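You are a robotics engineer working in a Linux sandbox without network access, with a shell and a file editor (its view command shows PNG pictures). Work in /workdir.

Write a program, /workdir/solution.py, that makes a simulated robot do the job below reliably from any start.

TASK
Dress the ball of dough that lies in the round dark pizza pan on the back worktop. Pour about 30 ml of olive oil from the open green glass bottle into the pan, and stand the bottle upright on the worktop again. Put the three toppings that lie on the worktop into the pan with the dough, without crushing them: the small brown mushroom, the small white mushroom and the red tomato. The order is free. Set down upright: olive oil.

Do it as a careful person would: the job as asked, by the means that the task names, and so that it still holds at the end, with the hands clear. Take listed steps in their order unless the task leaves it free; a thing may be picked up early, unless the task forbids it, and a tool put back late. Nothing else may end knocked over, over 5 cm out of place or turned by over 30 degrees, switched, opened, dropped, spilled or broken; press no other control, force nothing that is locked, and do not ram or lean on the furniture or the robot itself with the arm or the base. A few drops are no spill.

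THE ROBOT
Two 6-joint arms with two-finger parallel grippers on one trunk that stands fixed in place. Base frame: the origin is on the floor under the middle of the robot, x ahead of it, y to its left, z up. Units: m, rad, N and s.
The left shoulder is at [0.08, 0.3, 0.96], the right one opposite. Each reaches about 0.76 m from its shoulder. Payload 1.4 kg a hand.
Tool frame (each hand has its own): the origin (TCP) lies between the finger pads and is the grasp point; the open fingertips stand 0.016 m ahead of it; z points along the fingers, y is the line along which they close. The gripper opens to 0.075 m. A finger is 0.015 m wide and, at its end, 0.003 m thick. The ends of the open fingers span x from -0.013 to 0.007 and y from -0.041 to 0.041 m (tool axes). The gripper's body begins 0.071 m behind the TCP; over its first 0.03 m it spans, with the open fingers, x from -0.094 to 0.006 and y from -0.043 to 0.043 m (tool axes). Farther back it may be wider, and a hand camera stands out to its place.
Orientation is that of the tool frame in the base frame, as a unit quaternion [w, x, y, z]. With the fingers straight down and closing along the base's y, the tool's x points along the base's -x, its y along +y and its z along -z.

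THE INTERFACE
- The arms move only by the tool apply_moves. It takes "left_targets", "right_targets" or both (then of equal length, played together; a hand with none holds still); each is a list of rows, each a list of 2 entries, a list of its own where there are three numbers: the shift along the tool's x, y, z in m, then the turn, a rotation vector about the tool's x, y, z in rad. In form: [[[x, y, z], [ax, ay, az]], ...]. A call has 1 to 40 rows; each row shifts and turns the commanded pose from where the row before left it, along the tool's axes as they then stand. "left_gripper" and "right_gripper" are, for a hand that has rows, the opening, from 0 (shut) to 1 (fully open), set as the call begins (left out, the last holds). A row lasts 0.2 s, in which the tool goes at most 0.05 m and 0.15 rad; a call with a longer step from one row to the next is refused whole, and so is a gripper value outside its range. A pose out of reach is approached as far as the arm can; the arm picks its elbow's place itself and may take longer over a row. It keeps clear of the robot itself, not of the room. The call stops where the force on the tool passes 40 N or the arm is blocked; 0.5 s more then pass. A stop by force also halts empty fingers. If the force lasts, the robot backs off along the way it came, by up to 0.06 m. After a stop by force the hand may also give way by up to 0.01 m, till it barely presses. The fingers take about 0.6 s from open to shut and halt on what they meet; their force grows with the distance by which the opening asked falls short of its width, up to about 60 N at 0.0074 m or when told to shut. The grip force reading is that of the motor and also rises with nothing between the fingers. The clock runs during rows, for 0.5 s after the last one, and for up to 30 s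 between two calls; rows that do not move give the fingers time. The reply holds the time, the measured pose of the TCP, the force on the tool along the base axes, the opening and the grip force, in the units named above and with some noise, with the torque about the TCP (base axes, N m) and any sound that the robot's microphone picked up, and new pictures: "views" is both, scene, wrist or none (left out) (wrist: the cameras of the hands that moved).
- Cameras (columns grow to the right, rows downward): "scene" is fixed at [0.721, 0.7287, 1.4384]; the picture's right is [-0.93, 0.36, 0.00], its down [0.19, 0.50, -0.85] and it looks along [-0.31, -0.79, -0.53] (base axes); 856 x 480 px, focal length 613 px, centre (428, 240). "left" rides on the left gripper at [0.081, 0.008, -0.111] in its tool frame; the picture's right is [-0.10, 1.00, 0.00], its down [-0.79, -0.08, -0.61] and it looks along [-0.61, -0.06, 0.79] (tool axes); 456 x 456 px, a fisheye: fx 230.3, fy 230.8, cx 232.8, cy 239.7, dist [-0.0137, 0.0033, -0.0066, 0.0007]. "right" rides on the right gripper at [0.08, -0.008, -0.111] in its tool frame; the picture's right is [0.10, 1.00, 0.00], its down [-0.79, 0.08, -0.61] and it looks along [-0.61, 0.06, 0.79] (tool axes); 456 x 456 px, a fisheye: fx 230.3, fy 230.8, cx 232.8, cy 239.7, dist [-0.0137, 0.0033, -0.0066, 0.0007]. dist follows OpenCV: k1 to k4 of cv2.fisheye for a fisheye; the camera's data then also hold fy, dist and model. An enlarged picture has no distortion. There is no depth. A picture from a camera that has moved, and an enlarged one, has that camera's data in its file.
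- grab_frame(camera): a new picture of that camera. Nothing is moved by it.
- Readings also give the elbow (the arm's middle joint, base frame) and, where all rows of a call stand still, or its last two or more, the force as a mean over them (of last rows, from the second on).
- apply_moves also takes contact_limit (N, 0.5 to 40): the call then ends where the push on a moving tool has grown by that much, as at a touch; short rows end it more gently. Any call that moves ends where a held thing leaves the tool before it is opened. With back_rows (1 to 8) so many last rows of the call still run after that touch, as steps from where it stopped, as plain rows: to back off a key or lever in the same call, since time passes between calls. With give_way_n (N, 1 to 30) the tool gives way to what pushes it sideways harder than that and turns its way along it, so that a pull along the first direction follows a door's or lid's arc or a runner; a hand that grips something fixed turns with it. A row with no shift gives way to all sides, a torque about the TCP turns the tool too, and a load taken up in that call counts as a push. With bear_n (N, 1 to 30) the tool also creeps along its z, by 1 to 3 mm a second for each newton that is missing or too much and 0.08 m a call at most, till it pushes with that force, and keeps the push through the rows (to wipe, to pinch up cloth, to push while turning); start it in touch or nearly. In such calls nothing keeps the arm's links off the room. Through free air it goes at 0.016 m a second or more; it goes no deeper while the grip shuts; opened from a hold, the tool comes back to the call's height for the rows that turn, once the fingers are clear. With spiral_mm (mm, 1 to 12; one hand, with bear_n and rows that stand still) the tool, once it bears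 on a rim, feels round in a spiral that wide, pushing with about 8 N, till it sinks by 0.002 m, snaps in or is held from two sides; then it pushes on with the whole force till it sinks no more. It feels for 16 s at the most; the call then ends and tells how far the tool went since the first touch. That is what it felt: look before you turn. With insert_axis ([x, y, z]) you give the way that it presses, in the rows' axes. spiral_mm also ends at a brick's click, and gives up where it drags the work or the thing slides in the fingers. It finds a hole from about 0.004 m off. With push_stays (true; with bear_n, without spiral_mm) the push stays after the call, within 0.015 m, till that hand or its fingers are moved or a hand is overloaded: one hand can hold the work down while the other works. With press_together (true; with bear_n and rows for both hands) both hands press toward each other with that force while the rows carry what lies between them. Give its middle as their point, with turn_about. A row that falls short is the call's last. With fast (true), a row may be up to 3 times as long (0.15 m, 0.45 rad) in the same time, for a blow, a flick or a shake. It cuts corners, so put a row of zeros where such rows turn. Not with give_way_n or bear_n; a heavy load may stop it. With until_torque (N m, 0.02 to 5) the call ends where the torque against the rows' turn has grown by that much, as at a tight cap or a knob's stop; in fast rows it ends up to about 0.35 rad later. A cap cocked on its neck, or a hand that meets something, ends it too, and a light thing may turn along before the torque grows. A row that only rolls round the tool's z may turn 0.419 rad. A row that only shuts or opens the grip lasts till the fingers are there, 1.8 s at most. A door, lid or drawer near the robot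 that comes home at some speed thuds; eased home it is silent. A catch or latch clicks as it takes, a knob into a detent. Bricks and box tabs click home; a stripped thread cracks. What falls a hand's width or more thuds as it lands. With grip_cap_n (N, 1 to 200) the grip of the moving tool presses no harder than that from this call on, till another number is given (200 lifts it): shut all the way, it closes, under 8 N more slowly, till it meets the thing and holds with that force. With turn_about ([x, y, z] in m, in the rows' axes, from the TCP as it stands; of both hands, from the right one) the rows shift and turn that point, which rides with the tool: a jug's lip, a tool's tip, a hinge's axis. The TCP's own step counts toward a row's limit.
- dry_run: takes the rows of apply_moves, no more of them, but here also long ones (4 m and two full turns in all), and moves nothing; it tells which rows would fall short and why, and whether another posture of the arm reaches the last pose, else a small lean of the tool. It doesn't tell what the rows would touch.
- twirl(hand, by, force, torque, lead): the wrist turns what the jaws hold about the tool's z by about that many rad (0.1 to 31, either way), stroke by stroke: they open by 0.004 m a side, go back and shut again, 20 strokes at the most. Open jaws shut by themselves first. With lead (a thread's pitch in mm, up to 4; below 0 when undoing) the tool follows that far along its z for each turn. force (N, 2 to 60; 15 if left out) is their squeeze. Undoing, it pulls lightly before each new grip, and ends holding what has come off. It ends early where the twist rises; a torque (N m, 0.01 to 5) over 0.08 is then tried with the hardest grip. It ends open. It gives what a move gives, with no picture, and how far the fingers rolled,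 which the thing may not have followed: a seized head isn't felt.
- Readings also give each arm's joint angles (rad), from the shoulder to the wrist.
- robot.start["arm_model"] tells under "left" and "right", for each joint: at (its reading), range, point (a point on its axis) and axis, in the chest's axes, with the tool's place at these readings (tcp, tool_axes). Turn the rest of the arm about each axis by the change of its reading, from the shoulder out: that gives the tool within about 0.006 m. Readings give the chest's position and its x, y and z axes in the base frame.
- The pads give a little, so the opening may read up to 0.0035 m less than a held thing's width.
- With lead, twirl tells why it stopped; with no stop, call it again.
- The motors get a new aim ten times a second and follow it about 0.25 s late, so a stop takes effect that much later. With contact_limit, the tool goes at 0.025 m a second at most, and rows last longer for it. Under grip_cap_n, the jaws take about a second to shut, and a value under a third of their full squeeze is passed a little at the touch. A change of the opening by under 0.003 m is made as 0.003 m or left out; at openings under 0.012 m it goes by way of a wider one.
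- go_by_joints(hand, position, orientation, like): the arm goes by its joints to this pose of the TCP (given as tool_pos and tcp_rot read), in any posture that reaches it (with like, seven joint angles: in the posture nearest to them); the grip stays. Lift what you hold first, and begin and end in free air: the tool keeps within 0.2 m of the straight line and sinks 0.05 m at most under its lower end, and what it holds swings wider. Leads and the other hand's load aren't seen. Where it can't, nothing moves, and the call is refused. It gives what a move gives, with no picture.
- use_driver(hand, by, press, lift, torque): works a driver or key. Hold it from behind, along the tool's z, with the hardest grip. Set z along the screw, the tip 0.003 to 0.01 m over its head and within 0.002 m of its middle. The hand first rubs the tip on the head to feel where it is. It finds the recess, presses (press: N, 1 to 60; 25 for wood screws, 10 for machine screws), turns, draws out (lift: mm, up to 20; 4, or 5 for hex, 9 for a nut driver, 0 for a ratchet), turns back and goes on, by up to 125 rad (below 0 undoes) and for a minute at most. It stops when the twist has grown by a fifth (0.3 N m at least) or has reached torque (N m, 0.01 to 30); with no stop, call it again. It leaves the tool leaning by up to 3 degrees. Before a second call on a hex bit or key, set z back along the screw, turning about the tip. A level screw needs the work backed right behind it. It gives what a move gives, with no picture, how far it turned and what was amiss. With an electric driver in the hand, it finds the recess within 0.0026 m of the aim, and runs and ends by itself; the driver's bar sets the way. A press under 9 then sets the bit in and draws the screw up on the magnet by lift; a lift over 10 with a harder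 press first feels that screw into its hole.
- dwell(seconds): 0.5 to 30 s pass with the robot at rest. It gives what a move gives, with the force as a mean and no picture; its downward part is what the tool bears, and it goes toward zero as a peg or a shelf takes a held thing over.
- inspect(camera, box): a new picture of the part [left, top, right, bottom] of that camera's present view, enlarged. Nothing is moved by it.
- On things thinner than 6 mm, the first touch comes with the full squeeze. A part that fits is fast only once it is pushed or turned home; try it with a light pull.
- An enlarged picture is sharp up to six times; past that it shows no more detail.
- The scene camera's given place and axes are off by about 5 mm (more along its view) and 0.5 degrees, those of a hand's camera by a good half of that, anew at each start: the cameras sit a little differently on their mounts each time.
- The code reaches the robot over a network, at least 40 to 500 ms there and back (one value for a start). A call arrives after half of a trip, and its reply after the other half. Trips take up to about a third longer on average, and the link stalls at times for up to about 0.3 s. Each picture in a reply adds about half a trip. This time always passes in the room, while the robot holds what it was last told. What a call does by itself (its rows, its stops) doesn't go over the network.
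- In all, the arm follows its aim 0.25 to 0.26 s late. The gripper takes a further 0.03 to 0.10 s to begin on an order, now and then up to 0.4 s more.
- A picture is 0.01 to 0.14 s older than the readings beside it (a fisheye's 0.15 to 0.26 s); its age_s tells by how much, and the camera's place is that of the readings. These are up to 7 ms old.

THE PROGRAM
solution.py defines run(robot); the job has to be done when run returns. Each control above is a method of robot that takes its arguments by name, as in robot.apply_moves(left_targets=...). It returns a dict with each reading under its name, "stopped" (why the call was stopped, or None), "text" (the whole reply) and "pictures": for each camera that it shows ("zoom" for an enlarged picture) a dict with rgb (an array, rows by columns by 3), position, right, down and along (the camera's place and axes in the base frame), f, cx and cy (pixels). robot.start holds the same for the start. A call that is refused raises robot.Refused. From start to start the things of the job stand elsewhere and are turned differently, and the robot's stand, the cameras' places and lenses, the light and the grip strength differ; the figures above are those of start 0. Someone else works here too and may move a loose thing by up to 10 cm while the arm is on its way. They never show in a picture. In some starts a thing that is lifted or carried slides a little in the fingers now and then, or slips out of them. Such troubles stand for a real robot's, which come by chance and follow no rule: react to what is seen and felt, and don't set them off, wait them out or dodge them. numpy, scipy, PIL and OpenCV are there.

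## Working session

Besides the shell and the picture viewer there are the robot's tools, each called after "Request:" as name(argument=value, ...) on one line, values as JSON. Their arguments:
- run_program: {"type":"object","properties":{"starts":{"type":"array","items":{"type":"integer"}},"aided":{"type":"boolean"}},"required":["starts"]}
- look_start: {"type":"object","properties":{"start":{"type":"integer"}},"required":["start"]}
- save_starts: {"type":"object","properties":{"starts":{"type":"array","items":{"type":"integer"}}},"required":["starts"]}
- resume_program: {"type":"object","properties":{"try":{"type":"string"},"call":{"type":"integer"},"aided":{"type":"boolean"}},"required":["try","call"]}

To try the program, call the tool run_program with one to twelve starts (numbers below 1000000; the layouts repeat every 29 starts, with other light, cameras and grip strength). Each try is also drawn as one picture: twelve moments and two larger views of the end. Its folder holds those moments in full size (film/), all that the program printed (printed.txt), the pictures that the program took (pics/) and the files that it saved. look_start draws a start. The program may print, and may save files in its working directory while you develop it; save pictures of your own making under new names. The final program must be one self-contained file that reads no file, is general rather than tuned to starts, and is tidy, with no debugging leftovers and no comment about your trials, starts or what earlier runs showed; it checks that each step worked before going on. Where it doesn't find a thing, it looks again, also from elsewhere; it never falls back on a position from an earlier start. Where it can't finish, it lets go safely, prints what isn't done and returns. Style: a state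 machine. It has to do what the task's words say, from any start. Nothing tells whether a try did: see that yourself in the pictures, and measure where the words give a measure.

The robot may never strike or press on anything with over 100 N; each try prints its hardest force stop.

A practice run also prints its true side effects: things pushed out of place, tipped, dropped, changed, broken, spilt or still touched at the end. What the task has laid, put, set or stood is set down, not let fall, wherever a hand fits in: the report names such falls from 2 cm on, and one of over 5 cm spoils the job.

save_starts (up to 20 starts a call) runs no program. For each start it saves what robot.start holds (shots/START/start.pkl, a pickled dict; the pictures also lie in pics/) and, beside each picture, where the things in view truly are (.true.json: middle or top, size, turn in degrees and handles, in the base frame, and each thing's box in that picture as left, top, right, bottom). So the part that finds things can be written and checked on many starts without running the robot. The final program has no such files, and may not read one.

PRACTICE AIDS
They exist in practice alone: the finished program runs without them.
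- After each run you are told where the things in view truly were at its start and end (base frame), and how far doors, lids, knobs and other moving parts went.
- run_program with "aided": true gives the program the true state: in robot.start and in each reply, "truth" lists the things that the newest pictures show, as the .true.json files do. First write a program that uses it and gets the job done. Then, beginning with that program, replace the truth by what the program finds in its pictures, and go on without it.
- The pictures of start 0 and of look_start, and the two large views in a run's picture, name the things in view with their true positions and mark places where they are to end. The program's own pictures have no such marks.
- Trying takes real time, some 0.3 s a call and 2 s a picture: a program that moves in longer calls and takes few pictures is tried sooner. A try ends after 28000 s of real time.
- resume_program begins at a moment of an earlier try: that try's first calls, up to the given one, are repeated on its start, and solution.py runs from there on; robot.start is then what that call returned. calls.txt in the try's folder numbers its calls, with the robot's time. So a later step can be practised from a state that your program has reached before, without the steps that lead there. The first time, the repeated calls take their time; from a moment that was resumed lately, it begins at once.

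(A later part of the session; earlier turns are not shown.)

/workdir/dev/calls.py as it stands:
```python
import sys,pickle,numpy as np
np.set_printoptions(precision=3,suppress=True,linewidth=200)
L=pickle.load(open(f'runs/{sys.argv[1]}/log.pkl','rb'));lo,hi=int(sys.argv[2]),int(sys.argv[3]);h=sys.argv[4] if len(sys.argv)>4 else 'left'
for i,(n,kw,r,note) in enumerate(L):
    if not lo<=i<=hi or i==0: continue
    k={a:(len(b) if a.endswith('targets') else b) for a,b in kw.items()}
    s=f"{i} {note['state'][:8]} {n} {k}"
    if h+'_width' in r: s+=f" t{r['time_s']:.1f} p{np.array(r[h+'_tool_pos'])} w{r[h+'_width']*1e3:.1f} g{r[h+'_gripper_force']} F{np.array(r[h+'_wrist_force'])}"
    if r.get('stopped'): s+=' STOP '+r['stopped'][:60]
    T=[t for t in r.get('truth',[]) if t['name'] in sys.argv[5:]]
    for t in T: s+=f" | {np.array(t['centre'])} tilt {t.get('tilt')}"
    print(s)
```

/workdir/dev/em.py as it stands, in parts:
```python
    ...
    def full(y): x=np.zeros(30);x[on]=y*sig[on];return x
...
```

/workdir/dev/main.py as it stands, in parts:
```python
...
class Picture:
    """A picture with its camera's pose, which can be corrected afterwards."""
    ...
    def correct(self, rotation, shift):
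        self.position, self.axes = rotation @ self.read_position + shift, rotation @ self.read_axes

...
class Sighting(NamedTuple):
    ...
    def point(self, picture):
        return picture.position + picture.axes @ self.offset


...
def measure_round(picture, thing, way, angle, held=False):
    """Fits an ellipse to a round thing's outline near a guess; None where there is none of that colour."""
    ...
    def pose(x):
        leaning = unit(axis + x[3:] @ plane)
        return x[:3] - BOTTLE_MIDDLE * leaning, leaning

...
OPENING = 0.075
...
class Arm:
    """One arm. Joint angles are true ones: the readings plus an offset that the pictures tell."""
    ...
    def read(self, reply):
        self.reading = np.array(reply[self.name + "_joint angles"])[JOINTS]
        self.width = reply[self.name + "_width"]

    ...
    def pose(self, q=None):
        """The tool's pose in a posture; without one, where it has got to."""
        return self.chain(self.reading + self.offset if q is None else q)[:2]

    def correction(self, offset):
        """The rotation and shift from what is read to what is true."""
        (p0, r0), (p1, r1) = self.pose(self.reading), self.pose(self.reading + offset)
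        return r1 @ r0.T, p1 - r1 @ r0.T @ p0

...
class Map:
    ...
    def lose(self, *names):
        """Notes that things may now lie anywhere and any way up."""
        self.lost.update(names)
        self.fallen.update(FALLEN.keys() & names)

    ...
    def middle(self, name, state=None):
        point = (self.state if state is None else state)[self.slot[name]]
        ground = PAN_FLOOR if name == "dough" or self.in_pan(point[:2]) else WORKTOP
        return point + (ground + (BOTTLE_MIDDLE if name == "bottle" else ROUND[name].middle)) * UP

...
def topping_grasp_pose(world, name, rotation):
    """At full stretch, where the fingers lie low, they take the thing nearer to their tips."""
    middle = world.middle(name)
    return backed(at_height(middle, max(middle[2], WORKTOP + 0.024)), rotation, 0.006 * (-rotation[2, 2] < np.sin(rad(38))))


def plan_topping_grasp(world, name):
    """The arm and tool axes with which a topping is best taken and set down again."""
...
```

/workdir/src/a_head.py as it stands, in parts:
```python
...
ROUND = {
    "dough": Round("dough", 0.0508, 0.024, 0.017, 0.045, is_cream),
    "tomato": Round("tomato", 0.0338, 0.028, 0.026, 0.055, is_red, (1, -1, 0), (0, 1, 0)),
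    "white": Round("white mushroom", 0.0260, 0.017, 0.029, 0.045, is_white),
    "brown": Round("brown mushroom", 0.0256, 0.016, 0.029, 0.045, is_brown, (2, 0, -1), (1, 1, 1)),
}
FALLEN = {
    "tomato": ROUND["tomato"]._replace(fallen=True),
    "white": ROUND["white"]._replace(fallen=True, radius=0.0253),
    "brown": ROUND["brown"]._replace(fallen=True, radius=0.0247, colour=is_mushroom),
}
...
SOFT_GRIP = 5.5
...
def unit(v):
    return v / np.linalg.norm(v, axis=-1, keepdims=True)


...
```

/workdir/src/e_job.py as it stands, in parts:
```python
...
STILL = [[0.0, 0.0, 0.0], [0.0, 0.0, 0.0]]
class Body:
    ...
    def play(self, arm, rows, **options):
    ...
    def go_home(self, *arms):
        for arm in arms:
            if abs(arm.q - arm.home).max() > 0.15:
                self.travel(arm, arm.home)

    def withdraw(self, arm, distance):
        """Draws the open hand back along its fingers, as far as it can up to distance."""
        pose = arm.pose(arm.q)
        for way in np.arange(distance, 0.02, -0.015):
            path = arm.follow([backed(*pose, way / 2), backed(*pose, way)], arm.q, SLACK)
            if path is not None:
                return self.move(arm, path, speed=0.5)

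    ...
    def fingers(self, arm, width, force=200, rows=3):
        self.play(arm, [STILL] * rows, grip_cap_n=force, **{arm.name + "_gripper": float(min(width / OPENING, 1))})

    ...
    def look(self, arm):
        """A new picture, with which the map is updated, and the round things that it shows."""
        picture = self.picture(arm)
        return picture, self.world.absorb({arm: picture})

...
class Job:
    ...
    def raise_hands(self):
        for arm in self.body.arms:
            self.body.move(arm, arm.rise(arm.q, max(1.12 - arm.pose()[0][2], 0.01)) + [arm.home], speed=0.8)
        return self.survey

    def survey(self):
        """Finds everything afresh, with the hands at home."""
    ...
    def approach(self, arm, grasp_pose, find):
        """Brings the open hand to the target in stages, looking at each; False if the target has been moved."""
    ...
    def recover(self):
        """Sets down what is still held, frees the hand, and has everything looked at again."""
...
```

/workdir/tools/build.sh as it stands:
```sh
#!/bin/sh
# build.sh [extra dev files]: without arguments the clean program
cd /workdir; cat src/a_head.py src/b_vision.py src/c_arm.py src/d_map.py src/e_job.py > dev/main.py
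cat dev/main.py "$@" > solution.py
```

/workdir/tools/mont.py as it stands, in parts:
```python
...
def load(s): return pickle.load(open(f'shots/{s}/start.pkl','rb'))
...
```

View /workdir/view/a.png

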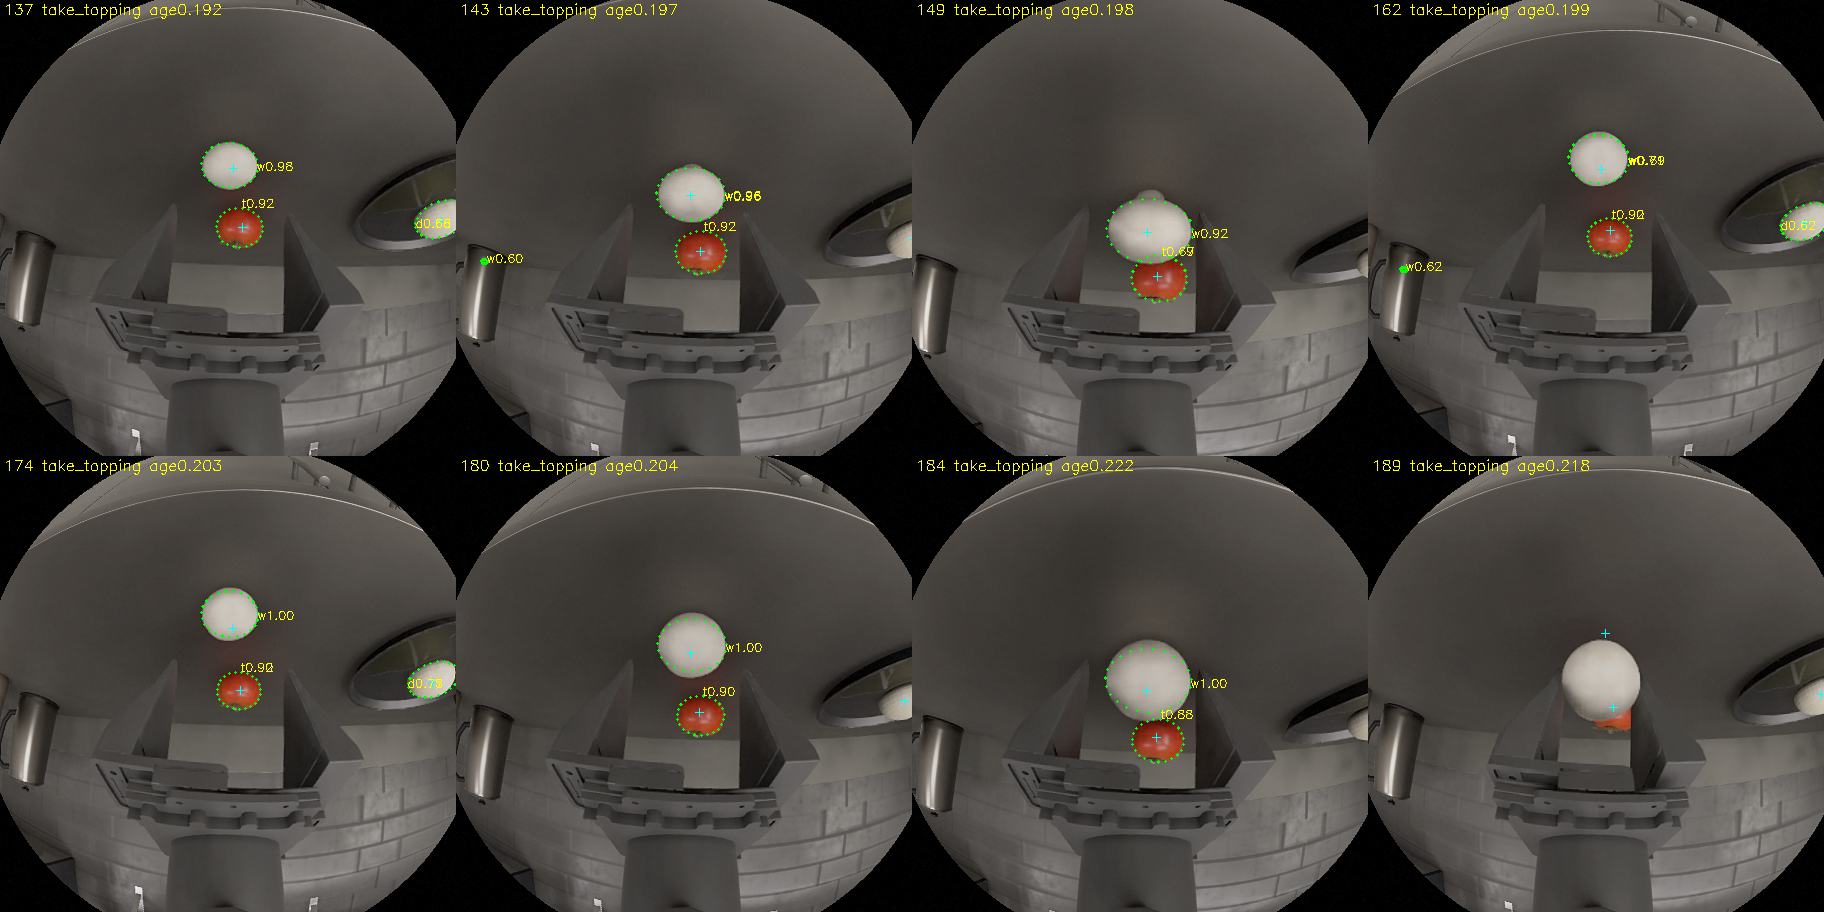

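```bash
cd /workdir && cat > dev/gr.py <<'EOF'
from data import *
import glob
def one(run):
    L=pickle.load(open(f'runs/{run}/log.pkl','rb'));arms=Arm('left',L[0][2]),Arm('right',L[0][2]);A=dict(zip(('left','right'),arms))
    last=None
    for i,(n,kw,r,note) in enumerate(L[1:-1],1):
        if 'left_joint angles' in r:
            for a in arms:a.read(r)
        if n=='grab_frame' and note['state']=='take_topping' and kw['camera']!='scene':
            h=kw['camera'];a=A[h];x=L[i+1][3]['x'];a.offset=x[:6] if h=='left' else x[6:12]
            p=Picture(r['pictures'][h]);p.correct(*a.correction(a.offset));pos,rot=a.pose();name=note['target']
            th=FALLEN[name] if name in note.get('fallen',()) else ROUND[name]
            holds=note['arms'][h][4]
            v=pos-p.position
            s=measure_round(p,th,unit(v),th.radius/np.linalg.norm(v),held=bool(holds)) 
            m=(s.point(p)-pos)@rot*1e3 if s else np.full(3,np.nan)
            if not holds: last=(i,h,m,pos,rot,a.reading.copy())
            else:
                T=min([t for t in r['truth'] if t['name'] in('mushroom','tomato')],key=lambda t:np.linalg.norm(np.array(t['centre'])-pos))
                print(f'    held {m} w{a.width*1e3:.1f} tilt {T.get("tilt")}')
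        if n=='apply_moves' and note['state']=='take_topping' and kw.get('grip_cap_n',200)<100:
            j,h,m,pos,rot,q=last;a=A[h];p2,_=a.pose()
            T0=min([t for t in L[j][2]['truth'] if t['name'] in('mushroom','tomato')],key=lambda t:np.linalg.norm(np.array(t['centre'])-pos))
            T1=min([t for t in r['truth'] if t['name'] in('mushroom','tomato')],key=lambda t:np.linalg.norm(np.array(t['centre'])-pos))
            print(f"{run} {i} {note['target'][:3]} {h[0]} pit{np.degrees(np.arcsin(-rot[2,2])):.0f} seen{m} lastlook-{i-j} handmoved{(p2-pos)@rot*1e3} thingmoved{(np.array(T1['centre'])-T0['centre'])@rot*1e3} t{T1.get('tilt')}",end='' if a.width>.02 else ' FAIL\n')
np.set_printoptions(precision=0,suppress=True,linewidth=250,floatmode='fixed')
for run in sys.argv[1:]: one(run)
EOF
python dev/gr.py $(ls runs | grep -E '^(015|019)')
```

```text
015_start1 147 whi r pit58 seen[-3.  1.  6.] lastlook-1 handmoved[-2. -1.  1.] thingmoved[-0.  2.  0.] t0    held [-2.  1.  4.] w47.5 tilt 1
015_start1 187 tom r pit51 seen[1. 3. 1.] lastlook-1 handmoved[ 1. -0.  2.] thingmoved[ 0.  1. -0.] t0    held [-3.  4.  8.] w62.1 tilt 2
015_start1 223 bro l pit58 seen[1. 1. 4.] lastlook-1 handmoved[-0.  0.  1.] thingmoved[-0. -1.  0.] t1    held [-1. -0.  7.] w46.1 tilt 1
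015_start15 153 whi r pit58 seen[-0.  2.  2.] lastlook-1 handmoved[-1.  0. -0.] thingmoved[ 0. -1. -0.] t0    held [-1.  0.  4.] w46.2 tilt 1
015_start15 188 tom r pit51 seen[-2.  0.  1.] lastlook-1 handmoved[ 0. -0.  1.] thingmoved[0. 0. 0.] t0    held [-3.  2.  5.] w60.6 tilt 2
015_start15 225 bro l pit58 seen[-4. -0.  6.] lastlook-1 handmoved[0. 0. 0.] thingmoved[-0.  1.  0.] t1    held [-5.  2.  9.] w46.3 tilt 1
015_start29 152 whi r pit51 seen[3. 1. 3.] lastlook-1 handmoved[-1.  1.  1.] thingmoved[-0.  2.  0.] t0    held [2. 1. 4.] w45.4 tilt 1
015_start29 190 tom r pit51 seen[3. 2. 2.] lastlook-1 handmoved[-1. -0.  0.] thingmoved[0. 0. 0.] t0    held [1. 3. 6.] w61.0 tilt 2
015_start29 226 bro l pit51 seen[-4.  1.  7.] lastlook-1 handmoved[-2.  0.  1.] thingmoved[0. 0. 0.] t0    held [-5. -1.  8.] w46.0 tilt 1
015_start31 146 whi r pit51 seen[3. 2. 2.] lastlook-1 handmoved[-0. -1. -0.] thingmoved[-0. -3.  0.] t0    held [ 1. -1.  2.] w47.7 tilt 1
015_start31 183 tom r pit45 seen[ 4.  1. -2.] lastlook-1 handmoved[-3. -0.  1.] thingmoved[-0. -2.  0.] t0    held [ 6. -0. -2.] w62.7 tilt 2
015_start31 241 bro l pit45 seen[-6.  0.  9.] lastlook-1 handmoved[-2.  0.  1.] thingmoved[-0. -1.  0.] t0    held [-3. -1.  6.] w47.1 tilt 1
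015_start7 140 whi r pit58 seen[-0.  2.  2.] lastlook-1 handmoved[2. 0. 1.] thingmoved[0. 0. 0.] t1    held [-11.   4.  16.] w43.9 tilt 1
015_start7 180 tom r pit58 seen[-2.  1.  1.] lastlook-1 handmoved[ 0. -0. -0.] thingmoved[0. 0. 0.] t0    held [-4.  2.  7.] w62.5 tilt 2
015_start7 221 bro l pit58 seen[ 3. -1.  4.] lastlook-1 handmoved[-0.  0.  0.] thingmoved[-0.  1.  0.] t0    held [ 2. -1.  6.] w45.8 tilt 1
015_start8 208 whi r pit58 seen[-0.  3.  3.] lastlook-1 handmoved[-1.  0. -0.] thingmoved[ 0. -2. -0.] t0    held [-2.  2.  8.] w46.5 tilt 1
015_start8 247 tom r pit45 seen[-0.  2. -4.] lastlook-1 handmoved[-0.  0. -0.] thingmoved[ 0. -1. -0.] t0    held [ 0.  2. -1.] w61.1 tilt 2
015_start8 275 bro l pit45 seen[-0. -2.  6.] lastlook-1 handmoved[-2.  0.  1.] thingmoved[ 0.  5. -0.] t1    held [-4.  3. 17.] w42.9 tilt 1
019_start104 146 whi r pit58 seen[-3.  3.  1.] lastlook-1 handmoved[ 0. -0. -0.] thingmoved[ 1. -5. -0.] t1    held [-2. -2. -0.] w46.2 tilt 0
019_start104 180 tom r pit58 seen[-0. -1.  0.] lastlook-1 handmoved[-3. -1.  1.] thingmoved[ 0. -1. -0.] t0    held [ 1. -1.  6.] w61.4 tilt 0
019_start104 217 bro l pit58 seen[-1. -0.  0.] lastlook-1 handmoved[-0.  0.  0.] thingmoved[ 0. -2. -0.] t1    held [-4. -2.  4.] w46.5 tilt 1
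019_start106 146 whi r pit59 seen[-2.  2.  0.] lastlook-1 handmoved[-1. -0.  0.] thingmoved[-1. -4.  0.] t2    held [-4. -2.  3.] w45.1 tilt 2
019_start106 180 tom r pit58 seen[2. 1. 1.] lastlook-1 handmoved[-2. -0.  1.] thingmoved[ 1. -4. -0.] t5    held [ 3. -1.  9.] w61.1 tilt 5
019_start106 217 bro l pit58 seen[-5. -0.  3.] lastlook-1 handmoved[-1. -0.  0.] thingmoved[-1. -3.  0.] t0    held [-9. -5.  8.] w43.7 tilt 4
019_start108 140 whi r pit59 seen[-5.  0.  3.] lastlook-1 handmoved[-1.  0.  0.] thingmoved[-0.  1.  0.] t0    held [-5. -0.  5.] w45.4 tilt 1
019_start108 174 tom r pit58 seen[1. 1. 2.] lastlook-1 handmoved[-2. -0.  1.] thingmoved[0. 0. 0.] t0    held [3. 2. 8.] w61.6 tilt 0
019_start108 217 bro l pit58 seen[-1.  1.  1.] lastlook-1 handmoved[-2.  1. -0.] thingmoved[-0.  1.  0.] t0    held [-1.  0.  3.] w45.0 tilt 1
019_start110 150 whi r pit58 seen[-1.  2.  2.] lastlook-1 handmoved[-6.  1.  1.] thingmoved[ 24.  -1. -11.] t44 FAIL
019_start110 185 whi r pit59 seen[2. 0. 5.] lastlook-1 handmoved[ 0. -0.  0.] thingmoved[-0. -2.  0.] t44    held [ 0. -1.  5.] w44.8 tilt 43
019_start110 219 tom r pit58 seen[2. 2. 2.] lastlook-1 handmoved[-2.  1.  2.] thingmoved[-0. -3.  0.] t0    held [ 1. -2. 11.] w60.4 tilt 1
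019_start110 254 bro l pit58 seen[-3.  0.  4.] lastlook-1 handmoved[ 1. -1.  1.] thingmoved[-0. -2.  0.] t0    held [-5. -1.  4.] w46.4 tilt 1
019_start112 142 whi r pit58 seen[1. 1. 2.] lastlook-1 handmoved[-3. -0.  0.] thingmoved[-0. -2.  0.] t0    held [0. 0. 6.] w45.4 tilt 1
019_start112 176 tom r pit33 seen[-0.  2.  4.] lastlook-1 handmoved[3. 0. 0.] thingmoved[ 1. -1. -1.] t0    held [-3.  1.  4.] w61.2 tilt 1
019_start112 217 bro l pit51 seen[-4. -1.  4.] lastlook-1 handmoved[-0. -1.  1.] thingmoved[ 0. -1. -0.] t0    held [-6. -2.  6.] w46.8 tilt 1
019_start114 146 whi r pit58 seen[-5. -0.  4.] lastlook-1 handmoved[-1. -0.  0.] thingmoved[ 0.  1. -0.] t0    held [-11.   2.  18.] w43.7 tilt 1
019_start114 182 tom r pit44 seen[ 2.  1. -1.] lastlook-1 handmoved[1. 0. 0.] thingmoved[0. 0. 0.] t0    held [-1.  1.  3.] w59.6 tilt 1
019_start114 219 bro l pit51 seen[-2.  0.  3.] lastlook-1 handmoved[ 2. -0.  1.] thingmoved[0. 0. 0.] t0    held [-15.  -2.  18.] w46.6 tilt 1
019_start121 157 whi r pit58 seen[-1.  2.  2.] lastlook-1 handmoved[-2. -0.  0.] thingmoved[ 1. -6. -0.] t1    held [-2. -4. 10.] w46.2 tilt 1
019_start121 191 tom r pit40 seen[2. 1. 4.] lastlook-1 handmoved[ 5. -0.  3.] thingmoved[ 1. -4. -1.] t0    held [-5. -4.  3.] w61.2 tilt 1
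019_start121 233 bro l pit51 seen[1. 1. 2.] lastlook-1 handmoved[-2. -0.  0.] thingmoved[-0. -1.  0.] t0    held [2. 1. 3.] w45.6 tilt 1
019_start122 152 whi r pit58 seen[-6.  1.  6.] lastlook-1 handmoved[-3. -0.  1.] thingmoved[ 0. -1. -0.] t1    held [-4.  0.  7.] w46.4 tilt 1
019_start122 186 tom r pit58 seen[-3.  1.  5.] lastlook-1 handmoved[-2.  0.  0.] thingmoved[0. 0. 0.] t1    held [-6.  3. 15.] w60.1 tilt 1
019_start122 226 bro l pit51 seen[-1. -0.  4.] lastlook-1 handmoved[-1. -0.  1.] thingmoved[ 0.  1. -0.] t2    held [-3.  0.  7.] w46.1 tilt 2
019_start127 152 whi r pit58 seen[-1.  2.  3.] lastlook-1 handmoved[-3. -0.  1.] thingmoved[ 1. -4. -1.] t7    held [-3. -1.  7.] w45.8 tilt 7
019_start127 189 tom r pit40 seen[1. 3. 1.] lastlook-1 handmoved[1. 1. 2.] thingmoved[ 0. -3. -1.] t1    held [-2. -0.  3.] w59.6 tilt 1
019_start127 230 bro l pit45 seen[-4.  0.  7.] lastlook-1 handmoved[-2.  1.  1.] thingmoved[-0. -1.  0.] t0    held [-5. -3. 16.] w46.2 tilt 1
019_start133 156 whi r pit58 seen[-3.  3.  1.] lastlook-1 handmoved[-2.  1.  0.] thingmoved[-0. -2.  0.] t1    held [-11.   4.  24.] w45.2 tilt 1
019_start133 191 tom r pit58 seen[-1. -0.  2.] lastlook-1 handmoved[-3. -0.  1.] thingmoved[-0.  1.  0.] t0    held [-0.  2.  9.] w60.1 tilt 1
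019_start133 232 bro l pit59 seen[-0. -0. -3.] lastlook-1 handmoved[-4.  1. -0.] thingmoved[0. 0. 0.] t0    held [-1. -1.  2.] w45.9 tilt 1
```

```bash
cd /workdir && cat > dev/x5.py <<'EOF'
def DEV(rec,job):
    """grasp offsets"""
    body,world=job.body,job.world
    def go():
        job.raise_hands();job.survey()
        for name in ('white','tomato'):
          for ox,oz in [(0,0),(-4,0),(-8,0),(-12,0),(-16,0),(-4,-6),(-8,-6),(0,-6),(-4,6),(3,0),(3,-6)]:
            job.target=name;rec.state='take_topping'
            arm,rotation=plan_topping_grasp(world,name)
            off=np.array([ox,0,oz])*1e-3
            def gp():
                p,r=topping_grasp_pose(world,name,rotation);return p-r@off,r
            try:
                if not job.approach(arm,gp,lambda:name in body.look(arm)[1]): continue
            except Trouble as t:
                print(t);job.recover();job.survey();continue
            p0,r0=arm.pose();body.play(arm,[STILL]*7);p1=arm.pose()[0]
            tr=lambda:min([t for t in rec.log[-1][2]['truth'] if t['name'] in('mushroom','tomato')],key=lambda t:np.linalg.norm(np.array(t['centre'])-p0))
            T0=tr();body.fingers(arm,0,force=SOFT_GRIP,rows=7);p2=arm.pose()[0];T1=tr();w=arm.width
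            print(name,(ox,oz),f'pit{np.degrees(np.arcsin(-r0[2,2])):.0f}','map',np.round((world.middle(name)-p1)@r0*1e3),'creep',np.round((p1-p0)@r0*1e3),'hand',np.round((p2-p1)@r0*1e3),'thing',np.round((np.array(T1['centre'])-T0['centre'])@r0*1e3),T1['tilt'],f'w{w*1e3:.1f}')
            body.fingers(arm,OPENING);body.withdraw(arm,.09)
            if w<.02: world.lose(name);job.survey()
          body.go_home(*body.arms)
    job.run=go
EOF
tools/build.sh dev/hook.py dev/x5.py
```

```text
(no output)
```

Request:
run_program(starts=[110,122], aided=true)

```text
start 110: the program crashed; ended at 90 s after 63 calls; force stops 1, the hardest at 40 N; side effects: none; picture: runs/020_start110/film.png
truly, at the start (base frame, m): olive oil bottle middle [0.532, 0.287, 0.919], turned 154.0 degrees; pizza pan middle [0.52, 0.0, 0.831], turned -90.0 degrees; back counter worktop top [0.598, -0.305, 0.82], turned -90.0 degrees; mushroom middle [0.403, 0.246, 0.842], turned 137.0 degrees; mushroom middle [0.437, -0.344, 0.842], turned -33.0 degrees; tomato middle [0.582, -0.337, 0.846], turned 88.0 degrees; lid middle [0.55, 0.4, 0.828], turned -90.0 degrees; pepper mill middle [0.623, 0.241, 0.871], turned -90.0 degrees; pepper mill head middle [0.623, 0.241, 0.943], turned to 0.0 degrees (shut 0.0, open 360.0); dough ball middle [0.52, 0.0, 0.844]; top left back counter drawer middle [0.538, 0.484, 0.709], slid to 0.0 (shut 0.0, open 0.455); mixer bowl middle [0.53, 0.617, 0.936], turned -90.0 degrees; stand mixer beater middle [0.53, 0.635, 0.951], turned to 0.0 degrees (shut 0.0, open 180.0); caper jar middle [0.707, 0.39, 0.886], turned -140.0 degrees; lid middle [0.707, 0.39, 0.949], turned -140.0 degrees; second left back counter drawer middle [0.538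, 0.484, 0.581], slid to 0.0 (shut 0.0, open 0.455)
truly, at the end (base frame, m): olive oil bottle middle [0.532, 0.287, 0.919], turned 154.0 degrees; pizza pan middle [0.52, 0.0, 0.831], turned -90.0 degrees; back counter worktop top [0.598, -0.305, 0.82], turned -90.0 degrees; mushroom middle [0.403, 0.246, 0.842], turned 137.0 degrees; mushroom middle [0.408, -0.341, 0.84], turned -10.0 degrees; tomato middle [0.582, -0.337, 0.846], turned 88.0 degrees; dough ball middle [0.52, 0.0, 0.844]; pepper mill head middle [0.623, 0.241, 0.943], turned to 0.0 degrees (shut 0.0, open 360.0); middle back counter cupboard door middle [0.347, -0.403, 0.47], turned to 0.0 degrees (shut 0.0, open 94.0); lid middle [0.55, 0.4, 0.828], turned -90.0 degrees; pepper mill middle [0.623, 0.241, 0.871], turned -90.0 degrees
truly, parts that move: pepper mill head turns from 0 (shut) to 360 (open) degrees: 0 at the start, 0 to 0 on the way, 0 at the end; top left back counter drawer slides from 0 (shut) to 455 (open) mm: 0 at the start, 0 to 0 on the way, 0 at the end; stand mixer beater turns from 0 (shut) to 180 (open) degrees: 0 at the start, 0 to 0 on the way, 0 at the end; second left back counter drawer slides from 0 (shut) to 455 (open) mm: 0 at the start, 0 to 0 on the way, 0 at the end; middle back counter cupboard door turns from 0 (shut) to 94 (open) degrees: 0 at the start, 0 to 0 on the way, 0 at the end
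white (0, 0) pit58 map [0. 1. 0.] creep [0. 0. 0.] hand [-2. -0.  1.] thing [ 26.  -1. -14.] 46 w0.4
Traceback (most recent call last):
  File "solution.py", line 1571, in run
    try: job.run()
         ~~~~~~~^^
  File "solution.py", line 1591, in go
    T0=tr();body.fingers(arm,0,force=SOFT_GRIP,rows=7);p2=arm.pose()[0];T1=tr();w=arm.width
            ~~~~~~~~~~~~^^^^^^^^^^^^^^^^^^^^^^^^^^^^^^
  File "solution.py", line 1090, in fingers
    self.play(arm, [STILL] * rows, grip_cap_n=force, **{arm.name + "_gripper": float(min(width / OPENING, 1))})
    ~~~~~~~~~^^^^^^^^^^^^^^^^^^^^^^^^^^^^^^^^^^^^^^^^^^^^^^^^^^^^^^^^^^^^^^^^^^^^^^^^^^^^^^^^^^^^^^^^^^^^^^^^^^
  File "solution.py", line 1044, in play
    raise Trouble(reply["stopped"] or f"the {arm.name} hand fell short")
<run_path>.Trouble: stopped in row 1 (right hand): the force on the tool passed its limit at 40 N (the readings are from after the stop); the commanded pose is now the measured one

start 122: the program ran to its end; ended at 545 s after 420 calls; force stops 0; side effects: none; picture: runs/020_start122/film.png
truly, at the start (base frame, m): olive oil bottle middle [0.54, 0.258, 0.919], turned -109.0 degrees; pizza pan middle [0.62, -0.05, 0.831], turned -90.0 degrees; back counter worktop top [0.698, -0.355, 0.82], turned -90.0 degrees; mushroom middle [0.436, 0.178, 0.842], turned -92.0 degrees; mushroom middle [0.491, -0.285, 0.842], turned -94.0 degrees; tomato middle [0.599, -0.381, 0.846], turned -81.0 degrees; lid middle [0.65, 0.35, 0.828], turned -90.0 degrees; top left back counter drawer middle [0.638, 0.434, 0.709], slid to 0.0 (shut 0.0, open 0.455); dough ball middle [0.62, -0.05, 0.844]; pepper mill middle [0.723, 0.191, 0.871], turned -90.0 degrees; pepper mill head middle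 [0.723, 0.191, 0.943], turned to 0.0 degrees (shut 0.0, open 360.0); mixer bowl middle [0.63, 0.567, 0.936], turned -90.0 degrees; stand mixer beater middle [0.63, 0.585, 0.951], turned to 0.0 degrees (shut 0.0, open 180.0); second left back counter drawer middle [0.638, 0.434, 0.581], slid to 0.0 (shut 0.0, open 0.455); caper jar middle [0.807, 0.34, 0.886], turned -140.0 degrees; lid middle [0.807, 0.34, 0.949], turned -140.0 degrees
truly, at the end (base frame, m): olive oil bottle middle [0.54, 0.258, 0.919], turned -109.0 degrees; pizza pan middle [0.62, -0.05, 0.831], turned -90.0 degrees; back counter worktop top [0.698, -0.355, 0.82], turned -90.0 degrees; mushroom middle [0.436, 0.178, 0.842], turned -92.0 degrees; mushroom middle [0.492, -0.281, 0.842], turned -95.0 degrees; tomato middle [0.603, -0.373, 0.846], turned -81.0 degrees
truly, parts that move: top left back counter drawer slides from 0 (shut) to 455 (open) mm: 0 at the start, 0 to 0 on the way, 0 at the end; pepper mill head turns from 0 (shut) to 360 (open) degrees: 0 at the start, 0 to 0 on the way, 0 at the end; stand mixer beater turns from 0 (shut) to 180 (open) degrees: 0 at the start, 0 to 0 on the way, 0 at the end; second left back counter drawer slides from 0 (shut) to 455 (open) mm: 0 at the start, 0 to 0 on the way, 0 at the end; middle back counter cupboard door turns from 0 (shut) to 94 (open) degrees: 0 at the start, 0 to 0 on the way, 0 at the end; left back counter cupboard door turns from 0 (shut) to 94 (open) degrees: 0 at the start, 0 to 0 on the way, 0 at the end
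white (0, 0) pit58 map [-2. -0.  1.] creep [0. 0. 0.] hand [-3.  0.  1.] thing [0. 0. 0.] 1 w46.8
white (-4, 0) pit58 map [-4. -1. -0.] creep [-0.  0. -0.] hand [-1. -0.  0.] thing [-0.  1.  0.] 1 w47.5
white (-8, 0) pit58 map [-9. -0. -1.] creep [-0.  0. -0.] hand [ 0. -1. -0.] thing [ 0. -1. -0.] 0 w46.4
white (-12, 0) pit58 map [-12.  -0.  -1.] creep [0. 0. 0.] hand [-1. -0. -0.] thing [-1.  0. -1.] 1 w46.1
white (-16, 0) pit58 map [-16.   1.   0.] creep [-0.  0. -0.] hand [-2. -0.  2.] thing [-1. -1. -0.] 1 w46.4
white (-4, -6) pit58 map [-5. -0. -5.] creep [0. 0. 0.] hand [-2.  0.  1.] thing [-0.  2.  0.] 1 w46.4
white (-8, -6) pit58 map [-9.  0. -4.] creep [0. 0. 0.] hand [-2. -0.  2.] thing [ 0. -1. -0.] 1 w46.4
white (0, -6) pit58 map [-2. -1. -5.] creep [0. 0. 0.] hand [-2. -1.  1.] thing [-0.  1.  0.] 1 w46.4
white (-4, 6) pit58 map [-5.  0.  5.] creep [-0. -0. -0.] hand [-2. -0.  0.] thing [ 0. -1. -0.] 1 w46.4
white (3, 0) pit58 map [ 3. -1.  1.] creep [0. 0. 0.] hand [-1. -1.  1.] thing [-0.  1.  0.] 1 w45.7
white (3, -6) pit58 map [ 2.  0. -5.] creep [-1. -0. -0.] hand [-1. -0.  1.] thing [0. 0. 0.] 0 w46.1
tomato (0, 0) pit58 map [1. 0. 0.] creep [0. 0. 0.] hand [-2. -1.  1.] thing [0. 0. 0.] 0 w61.2
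tomato (-4, 0) pit58 map [-4. -0. -2.] creep [0. 0. 0.] hand [-0.  0. -0.] thing [0. 0. 0.] 0 w61.2
tomato (-8, 0) pit58 map [-8. -0. -0.] creep [ 0. -0.  0.] hand [-3. -1.  1.] thing [ 0.  1. -0.] 0 w61.2
tomato (-12, 0) pit58 map [-12.  -0.   1.] creep [0. 1. 0.] hand [-4. -1.  1.] thing [0. 0. 0.] 0 w61.2
tomato (-16, 0) pit58 map [-15.  -0.   3.] creep [0. 0. 0.] hand [-2.  1.  2.] thing [-1.  2.  0.] 1 w61.6
tomato (-4, -6) pit58 map [-1.  0. -6.] creep [0. 0. 0.] hand [-0.  2.  0.] thing [ 0.  2. -0.] 0 w61.2
tomato (-8, -6) pit58 map [-6. -0. -3.] creep [0. 0. 0.] hand [-4.  0.  4.] thing [-1.  1.  0.] 1 w61.2
tomato (0, -6) pit58 map [-0.  1. -5.] creep [0. 0. 0.] hand [-4. -0.  0.] thing [0. 0. 0.] 0 w61.2
tomato (-4, 6) pit58 map [-4. -0.  7.] creep [0. 0. 0.] hand [-2. -1. -0.] thing [ 0.  1. -0.] 0 w61.6
tomato (3, 0) pit58 map [4. 0. 2.] creep [0. 0. 0.] hand [-1.  1.  1.] thing [-1.  0.  1.] 0 w61.2
tomato (3, -6) pit58 map [ 3.  1. -5.] creep [0. 0. 0.] hand [-2.  1.  1.] thing [ 0.  1. -0.] 0 w61.2
```

```bash
cd /workdir && python dev/calls.py 020_start110 8 70 right mushroom | cut -c1-220 | sed 's/| \[0.403 0.246 0.842\] tilt 0//'; python - <<'EOF'
import pickle
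L=pickle.load(open('runs/020_start110/log.pkl','rb'))
print(L[-1][2]['text'])
print([i for i,l in enumerate(L) if l[0]=='grab_frame'])
EOF
```

```text
8 take_top apply_moves {'right_targets': 10} t16.0 p[ 0.397 -0.339  0.934] w74.9 g0.1 F[-0.5  0.2  2.6]  | [ 0.437 -0.344  0.842] tilt 0
9 take_top dwell {'seconds': 0.5} t17.2 p[ 0.397 -0.339  0.934] w74.9 g0.2 F[0.1 0.  2.2]  | [ 0.437 -0.344  0.842] tilt 0
10 take_top grab_frame {'camera': 'right'}  | [ 0.437 -0.344  0.842] tilt 0
11 take_top apply_moves {'right_targets': 5} t19.3 p[ 0.418 -0.346  0.893] w74.9 g0.0 F[-1.   0.4  1.7]  | [ 0.437 -0.344  0.842] tilt 0
12 take_top dwell {'seconds': 0.5} t20.5 p[ 0.418 -0.346  0.893] w74.9 g0.1 F[-0.8  0.6  2.4]  | [ 0.437 -0.344  0.842] tilt 0
13 take_top apply_moves {'right_targets': 2} t21.6 p[ 0.416 -0.347  0.89 ] w74.9 g0.1 F[-0.1  0.7  1.7]  | [ 0.437 -0.344  0.842] tilt 0
14 take_top dwell {'seconds': 0.5} t22.9 p[ 0.416 -0.347  0.89 ] w74.9 g0.0 F[0.8 1.9 1.9]  | [ 0.437 -0.344  0.842] tilt 0
15 take_top dwell {'seconds': 0.5} t24.1 p[ 0.416 -0.347  0.89 ] w74.9 g0.1 F[-1.   0.5  2.2]  | [ 0.437 -0.344  0.842] tilt 0
16 take_top grab_frame {'camera': 'right'}  | [ 0.437 -0.344  0.842] tilt 0
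17 take_top apply_moves {'right_targets': 5} t26.2 p[ 0.433 -0.35   0.848] w74.9 g0.1 F[-3.9  1.7  0.5]  | [ 0.437 -0.344  0.842] tilt 0
18 take_top dwell {'seconds': 0.5} t27.4 p[ 0.433 -0.35   0.848] w74.9 g0.1 F[-4.3  0.9  1.1]  | [ 0.437 -0.344  0.842] tilt 0
19 take_top apply_moves {'right_targets': 2} t28.5 p[ 0.44  -0.351  0.852] w74.9 g0.1 F[-3.8  0.3 -0.1]  | [ 0.437 -0.344  0.842] tilt 0
20 take_top dwell {'seconds': 0.5} t29.8 p[ 0.44  -0.351  0.852] w74.9 g0.0 F[-2.5  0.8  0.7]  | [ 0.437 -0.344  0.842] tilt 0
21 take_top dwell {'seconds': 0.5} t31.0 p[ 0.44  -0.351  0.852] w74.9 g0.1 F[-3.2  1.1  0.5]  | [ 0.437 -0.344  0.842] tilt 0
22 take_top grab_frame {'camera': 'right'}  | [ 0.437 -0.344  0.842] tilt 0
23 take_top apply_moves {'right_targets': 7} t33.5 p[ 0.44  -0.351  0.852] w74.9 g0.0 F[-3.1  1.4 -0.7]  | [ 0.437 -0.344  0.842] tilt 0
24 take_top apply_moves {'right_targets': 7, 'grip_cap_n': 5.5, 'right_gripper': 0.0} t40.0 p[ 0.441 -0.351  0.852] w0.4 g0.0 F[-1.3  0.8  1.1]  | [ 0.408 -0.341  0.84 ] tilt 46
25 take_top apply_moves {'right_targets': 3, 'grip_cap_n': 200, 'right_gripper': 1.0} t41.7 p[ 0.442 -0.351  0.852] w74.9 g0.1 F[-0.9  0.3  1.1]  | [ 0.408 -0.341  0.84 ] tilt 46
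26 take_top apply_moves {'right_targets': 8} t44.0 p[ 0.397 -0.345  0.928] w74.9 g0.0 F[ 2.2 -0.2 -0.6]  | [ 0.408 -0.341  0.84 ] tilt 46
27 survey apply_moves {'right_targets': 10} t46.8 p[ 0.302 -0.28   1.128] w74.9 g0.1 F[ 0.8 -0.5 -0.3]  | [ 0.408 -0.341  0.84 ] tilt 46
28 survey dwell {'seconds': 0.5} t48.0 p[ 0.302 -0.28   1.128] w74.9 g0.1 F[ 0.3 -0.4  0. ]  | [ 0.408 -0.341  0.84 ] tilt 46
29 survey grab_frame {'camera': 'left'}  | [ 0.408 -0.341  0.84 ] tilt 46
30 survey dwell {'seconds': 0.5} t49.5 p[ 0.302 -0.28   1.128] w74.9 g0.1 F[ 0.3 -0.6 -1.3]  | [ 0.408 -0.341  0.84 ] tilt 46
31 survey grab_frame {'camera': 'right'}  | [ 0.408 -0.341  0.84 ] tilt 46
32 survey grab_frame {'camera': 'scene'}  | [ 0.408 -0.341  0.84 ] tilt 46
33 take_top apply_moves {'right_targets': 10} t54.0 p[ 0.389 -0.342  0.929] w74.9 g0.0 F[-0.4  1.   2.1]  | [ 0.408 -0.341  0.84 ] tilt 46
34 take_top dwell {'seconds': 0.5} t55.2 p[ 0.388 -0.342  0.929] w74.9 g0.0 F[-0.7  0.3  1.9]  | [ 0.408 -0.341  0.84 ] tilt 46
35 take_top grab_frame {'camera': 'right'}  | [ 0.408 -0.341  0.84 ] tilt 46
36 take_top apply_moves {'right_targets': 5} t57.4 p[ 0.361 -0.338  0.963] w74.9 g0.1 F[ 0.4 -0.2 -1.9]  | [ 0.408 -0.341  0.84 ] tilt 46
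37 take_top apply_moves {'right_targets': 3} t58.9 p[ 0.355 -0.339  0.924] w74.9 g0.0 F[0.7 0.6 0.1]  | [ 0.408 -0.341  0.84 ] tilt 46
38 take_top dwell {'seconds': 0.5} t60.1 p[ 0.355 -0.339  0.924] w74.9 g0.1 F[1.6 0.8 2.6]  | [ 0.408 -0.341  0.84 ] tilt 46
39 take_top grab_frame {'camera': 'right'}  | [ 0.408 -0.341  0.84 ] tilt 46
40 take_top apply_moves {'right_targets': 5} t62.2 p[ 0.38  -0.343  0.887] w74.9 g0.0 F[0.3 1.  1.6]  | [ 0.408 -0.341  0.84 ] tilt 46
41 take_top dwell {'seconds': 0.5} t63.4 p[ 0.38  -0.343  0.886] w74.9 g0.0 F[0.2 0.9 2.5]  | [ 0.408 -0.341  0.84 ] tilt 46
42 take_top apply_moves {'right_targets': 2} t64.5 p[ 0.38  -0.344  0.883] w74.9 g0.1 F[-2.5  0.4  1.8]  | [ 0.408 -0.341  0.84 ] tilt 46
43 take_top dwell {'seconds': 0.5} t65.7 p[ 0.38  -0.344  0.882] w74.9 g0.0 F[-0.7 -0.1  1.4]  | [ 0.408 -0.341  0.84 ] tilt 46
44 take_top dwell {'seconds': 0.5} t66.9 p[ 0.379 -0.344  0.882] w74.9 g0.0 F[-0.4  1.3  1.6]  | [ 0.408 -0.341  0.84 ] tilt 46
45 take_top grab_frame {'camera': 'right'}  | [ 0.408 -0.341  0.84 ] tilt 46
46 take_top apply_moves {'right_targets': 5} t69.1 p[ 0.397 -0.347  0.844] w74.5 g0.0 F[-8.7  1.9  6.1]  | [ 0.408 -0.341  0.84 ] tilt 46
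47 take_top dwell {'seconds': 0.5} t70.3 p[ 0.397 -0.347  0.844] w74.5 g0.1 F[-7.8  3.1  6.5]  | [ 0.408 -0.341  0.84 ] tilt 46
48 take_top apply_moves {'right_targets': 2} t71.4 p[ 0.398 -0.347  0.844] w74.5 g0.1 F[-12.1   2.1  11. ]  | [ 0.408 -0.341  0.84 ] tilt 46
49 take_top dwell {'seconds': 0.5} t72.6 p[ 0.397 -0.347  0.844] w74.5 g0.1 F[-10.4   2.3  11.7]  | [ 0.408 -0.341  0.84 ] tilt 46
50 take_top apply_moves {'right_targets': 2} t73.8 p[ 0.398 -0.347  0.843] w74.5 g0.0 F[-11.9   2.2  15.1]  | [ 0.408 -0.341  0.84 ] tilt 46
51 take_top dwell {'seconds': 0.5} t75.0 p[ 0.398 -0.347  0.843] w74.5 g0.0 F[-12.7   2.3  14.4]  | [ 0.408 -0.341  0.84 ] tilt 46
52 take_top apply_moves {'right_targets': 2} t76.1 p[ 0.398 -0.346  0.843] w74.5 g0.1 F[-13.1   0.9  17.3]  | [ 0.408 -0.341  0.84 ] tilt 46
53 take_top dwell {'seconds': 0.5} t77.4 p[ 0.398 -0.346  0.843] w74.5 g0.1 F[-12.2   0.9  16.8]  | [ 0.408 -0.341  0.84 ] tilt 46
54 take_top grab_frame {'camera': 'right'}  | [ 0.408 -0.341  0.84 ] tilt 46
55 take_top apply_moves {'right_targets': 2} t78.9 p[ 0.398 -0.345  0.843] w74.5 g0.2 F[-14.1   0.5  18.2]  | [ 0.408 -0.341  0.84 ] tilt 46
56 take_top dwell {'seconds': 0.5} t80.1 p[ 0.398 -0.345  0.843] w74.5 g0.1 F[-14.3   0.6  18.9]  | [ 0.408 -0.341  0.84 ] tilt 46
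57 take_top apply_moves {'right_targets': 2} t81.2 p[ 0.398 -0.347  0.843] w74.5 g0.0 F[-14.2   1.   22.1]  | [ 0.408 -0.341  0.84 ] tilt 46
58 take_top dwell {'seconds': 0.5} t82.4 p[ 0.398 -0.346  0.843] w74.5 g0.1 F[-16.8   1.3  22.2]  | [ 0.408 -0.341  0.84 ] tilt 46
59 take_top apply_moves {'right_targets': 2} t83.5 p[ 0.399 -0.345  0.843] w74.5 g0.0 F[-18.    1.2  25.6]  | [ 0.408 -0.341  0.84 ] tilt 46
60 take_top dwell {'seconds': 0.5} t84.8 p[ 0.399 -0.345  0.843] w74.5 g0.1 F[-16.8   0.7  25.3]  | [ 0.408 -0.341  0.84 ] tilt 46
61 take_top apply_moves {'right_targets': 2} t85.9 p[ 0.399 -0.345  0.842] w74.5 g0.1 F[-18.8  -0.2  27.7]  | [ 0.408 -0.341  0.84 ] tilt 46
62 take_top apply_moves {'right_targets': 7} t88.0 p[ 0.399 -0.345  0.842] w74.5 g0.1 F[-18.3   0.8  28.6]  | [ 0.408 -0.341  0.84 ] tilt 46
63 take_top apply_moves {'right_targets': 7, 'grip_cap_n': 5.5, 'right_gripper': 0.0} t89.8 p[ 0.406 -0.346  0.845] w56.6 g0.1 F[-0.2  0.3  1.2] STOP stopped in row 1 (right hand): the force on the tool passed  | [0.403 
time_s: 89.8
left_tool_pos: [0.3002, 0.2815, 1.1297]
left_tcp_rot: [0.274, 0.08, 0.958, -0.022]
left_wrist_force: [-0.4, -0.2, 0.5]
left_mean force: [0.26, 0.18, 0.04]
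left_torque: [0.0, 0.0, -0.01]
left_width: 0.0749
left_gripper_force: 0.1
left_joint angles: [0.056, -0.288, 0.0, 1.492, 1.384, 1.513, -0.094]
left_elbow: [0.0049, 0.3028, 1.213]
right_tool_pos: [0.4065, -0.3461, 0.8449]
right_tcp_rot: [0.299, 0.065, 0.952, -0.008]
right_wrist_force: [-0.2, 0.3, 1.2]
right_mean force: [-16.34, 0.71, 25.92]
right_torque: [0.02, 0.08, 0.02]
right_width: 0.0566
right_gripper_force: 0.1
right_joint angles: [-0.147, 0.112, 0.0, 2.361, 0.061, 1.541, 0.0]
right_elbow: [0.109, -0.307, 1.2221]
right joints allow a turn about the tool's z of: [2.094, -2.094]
chest position: [0.0, -0.0001, 0.9599]
chest axes: [[1.0, 0.0001, 0.0], [-0.0001, 1.0, 0.0], [0.0, 0.0, 1.0]]
stops so far: 1, the hardest at 40 N
stopped in row 1 (right hand): the force on the tool passed its limit at 40 N (the readings are from after the stop); the commanded pose is now the measured one
[4, 6, 7, 10, 16, 22, 29, 31, 32, 35, 39, 45, 54]
```

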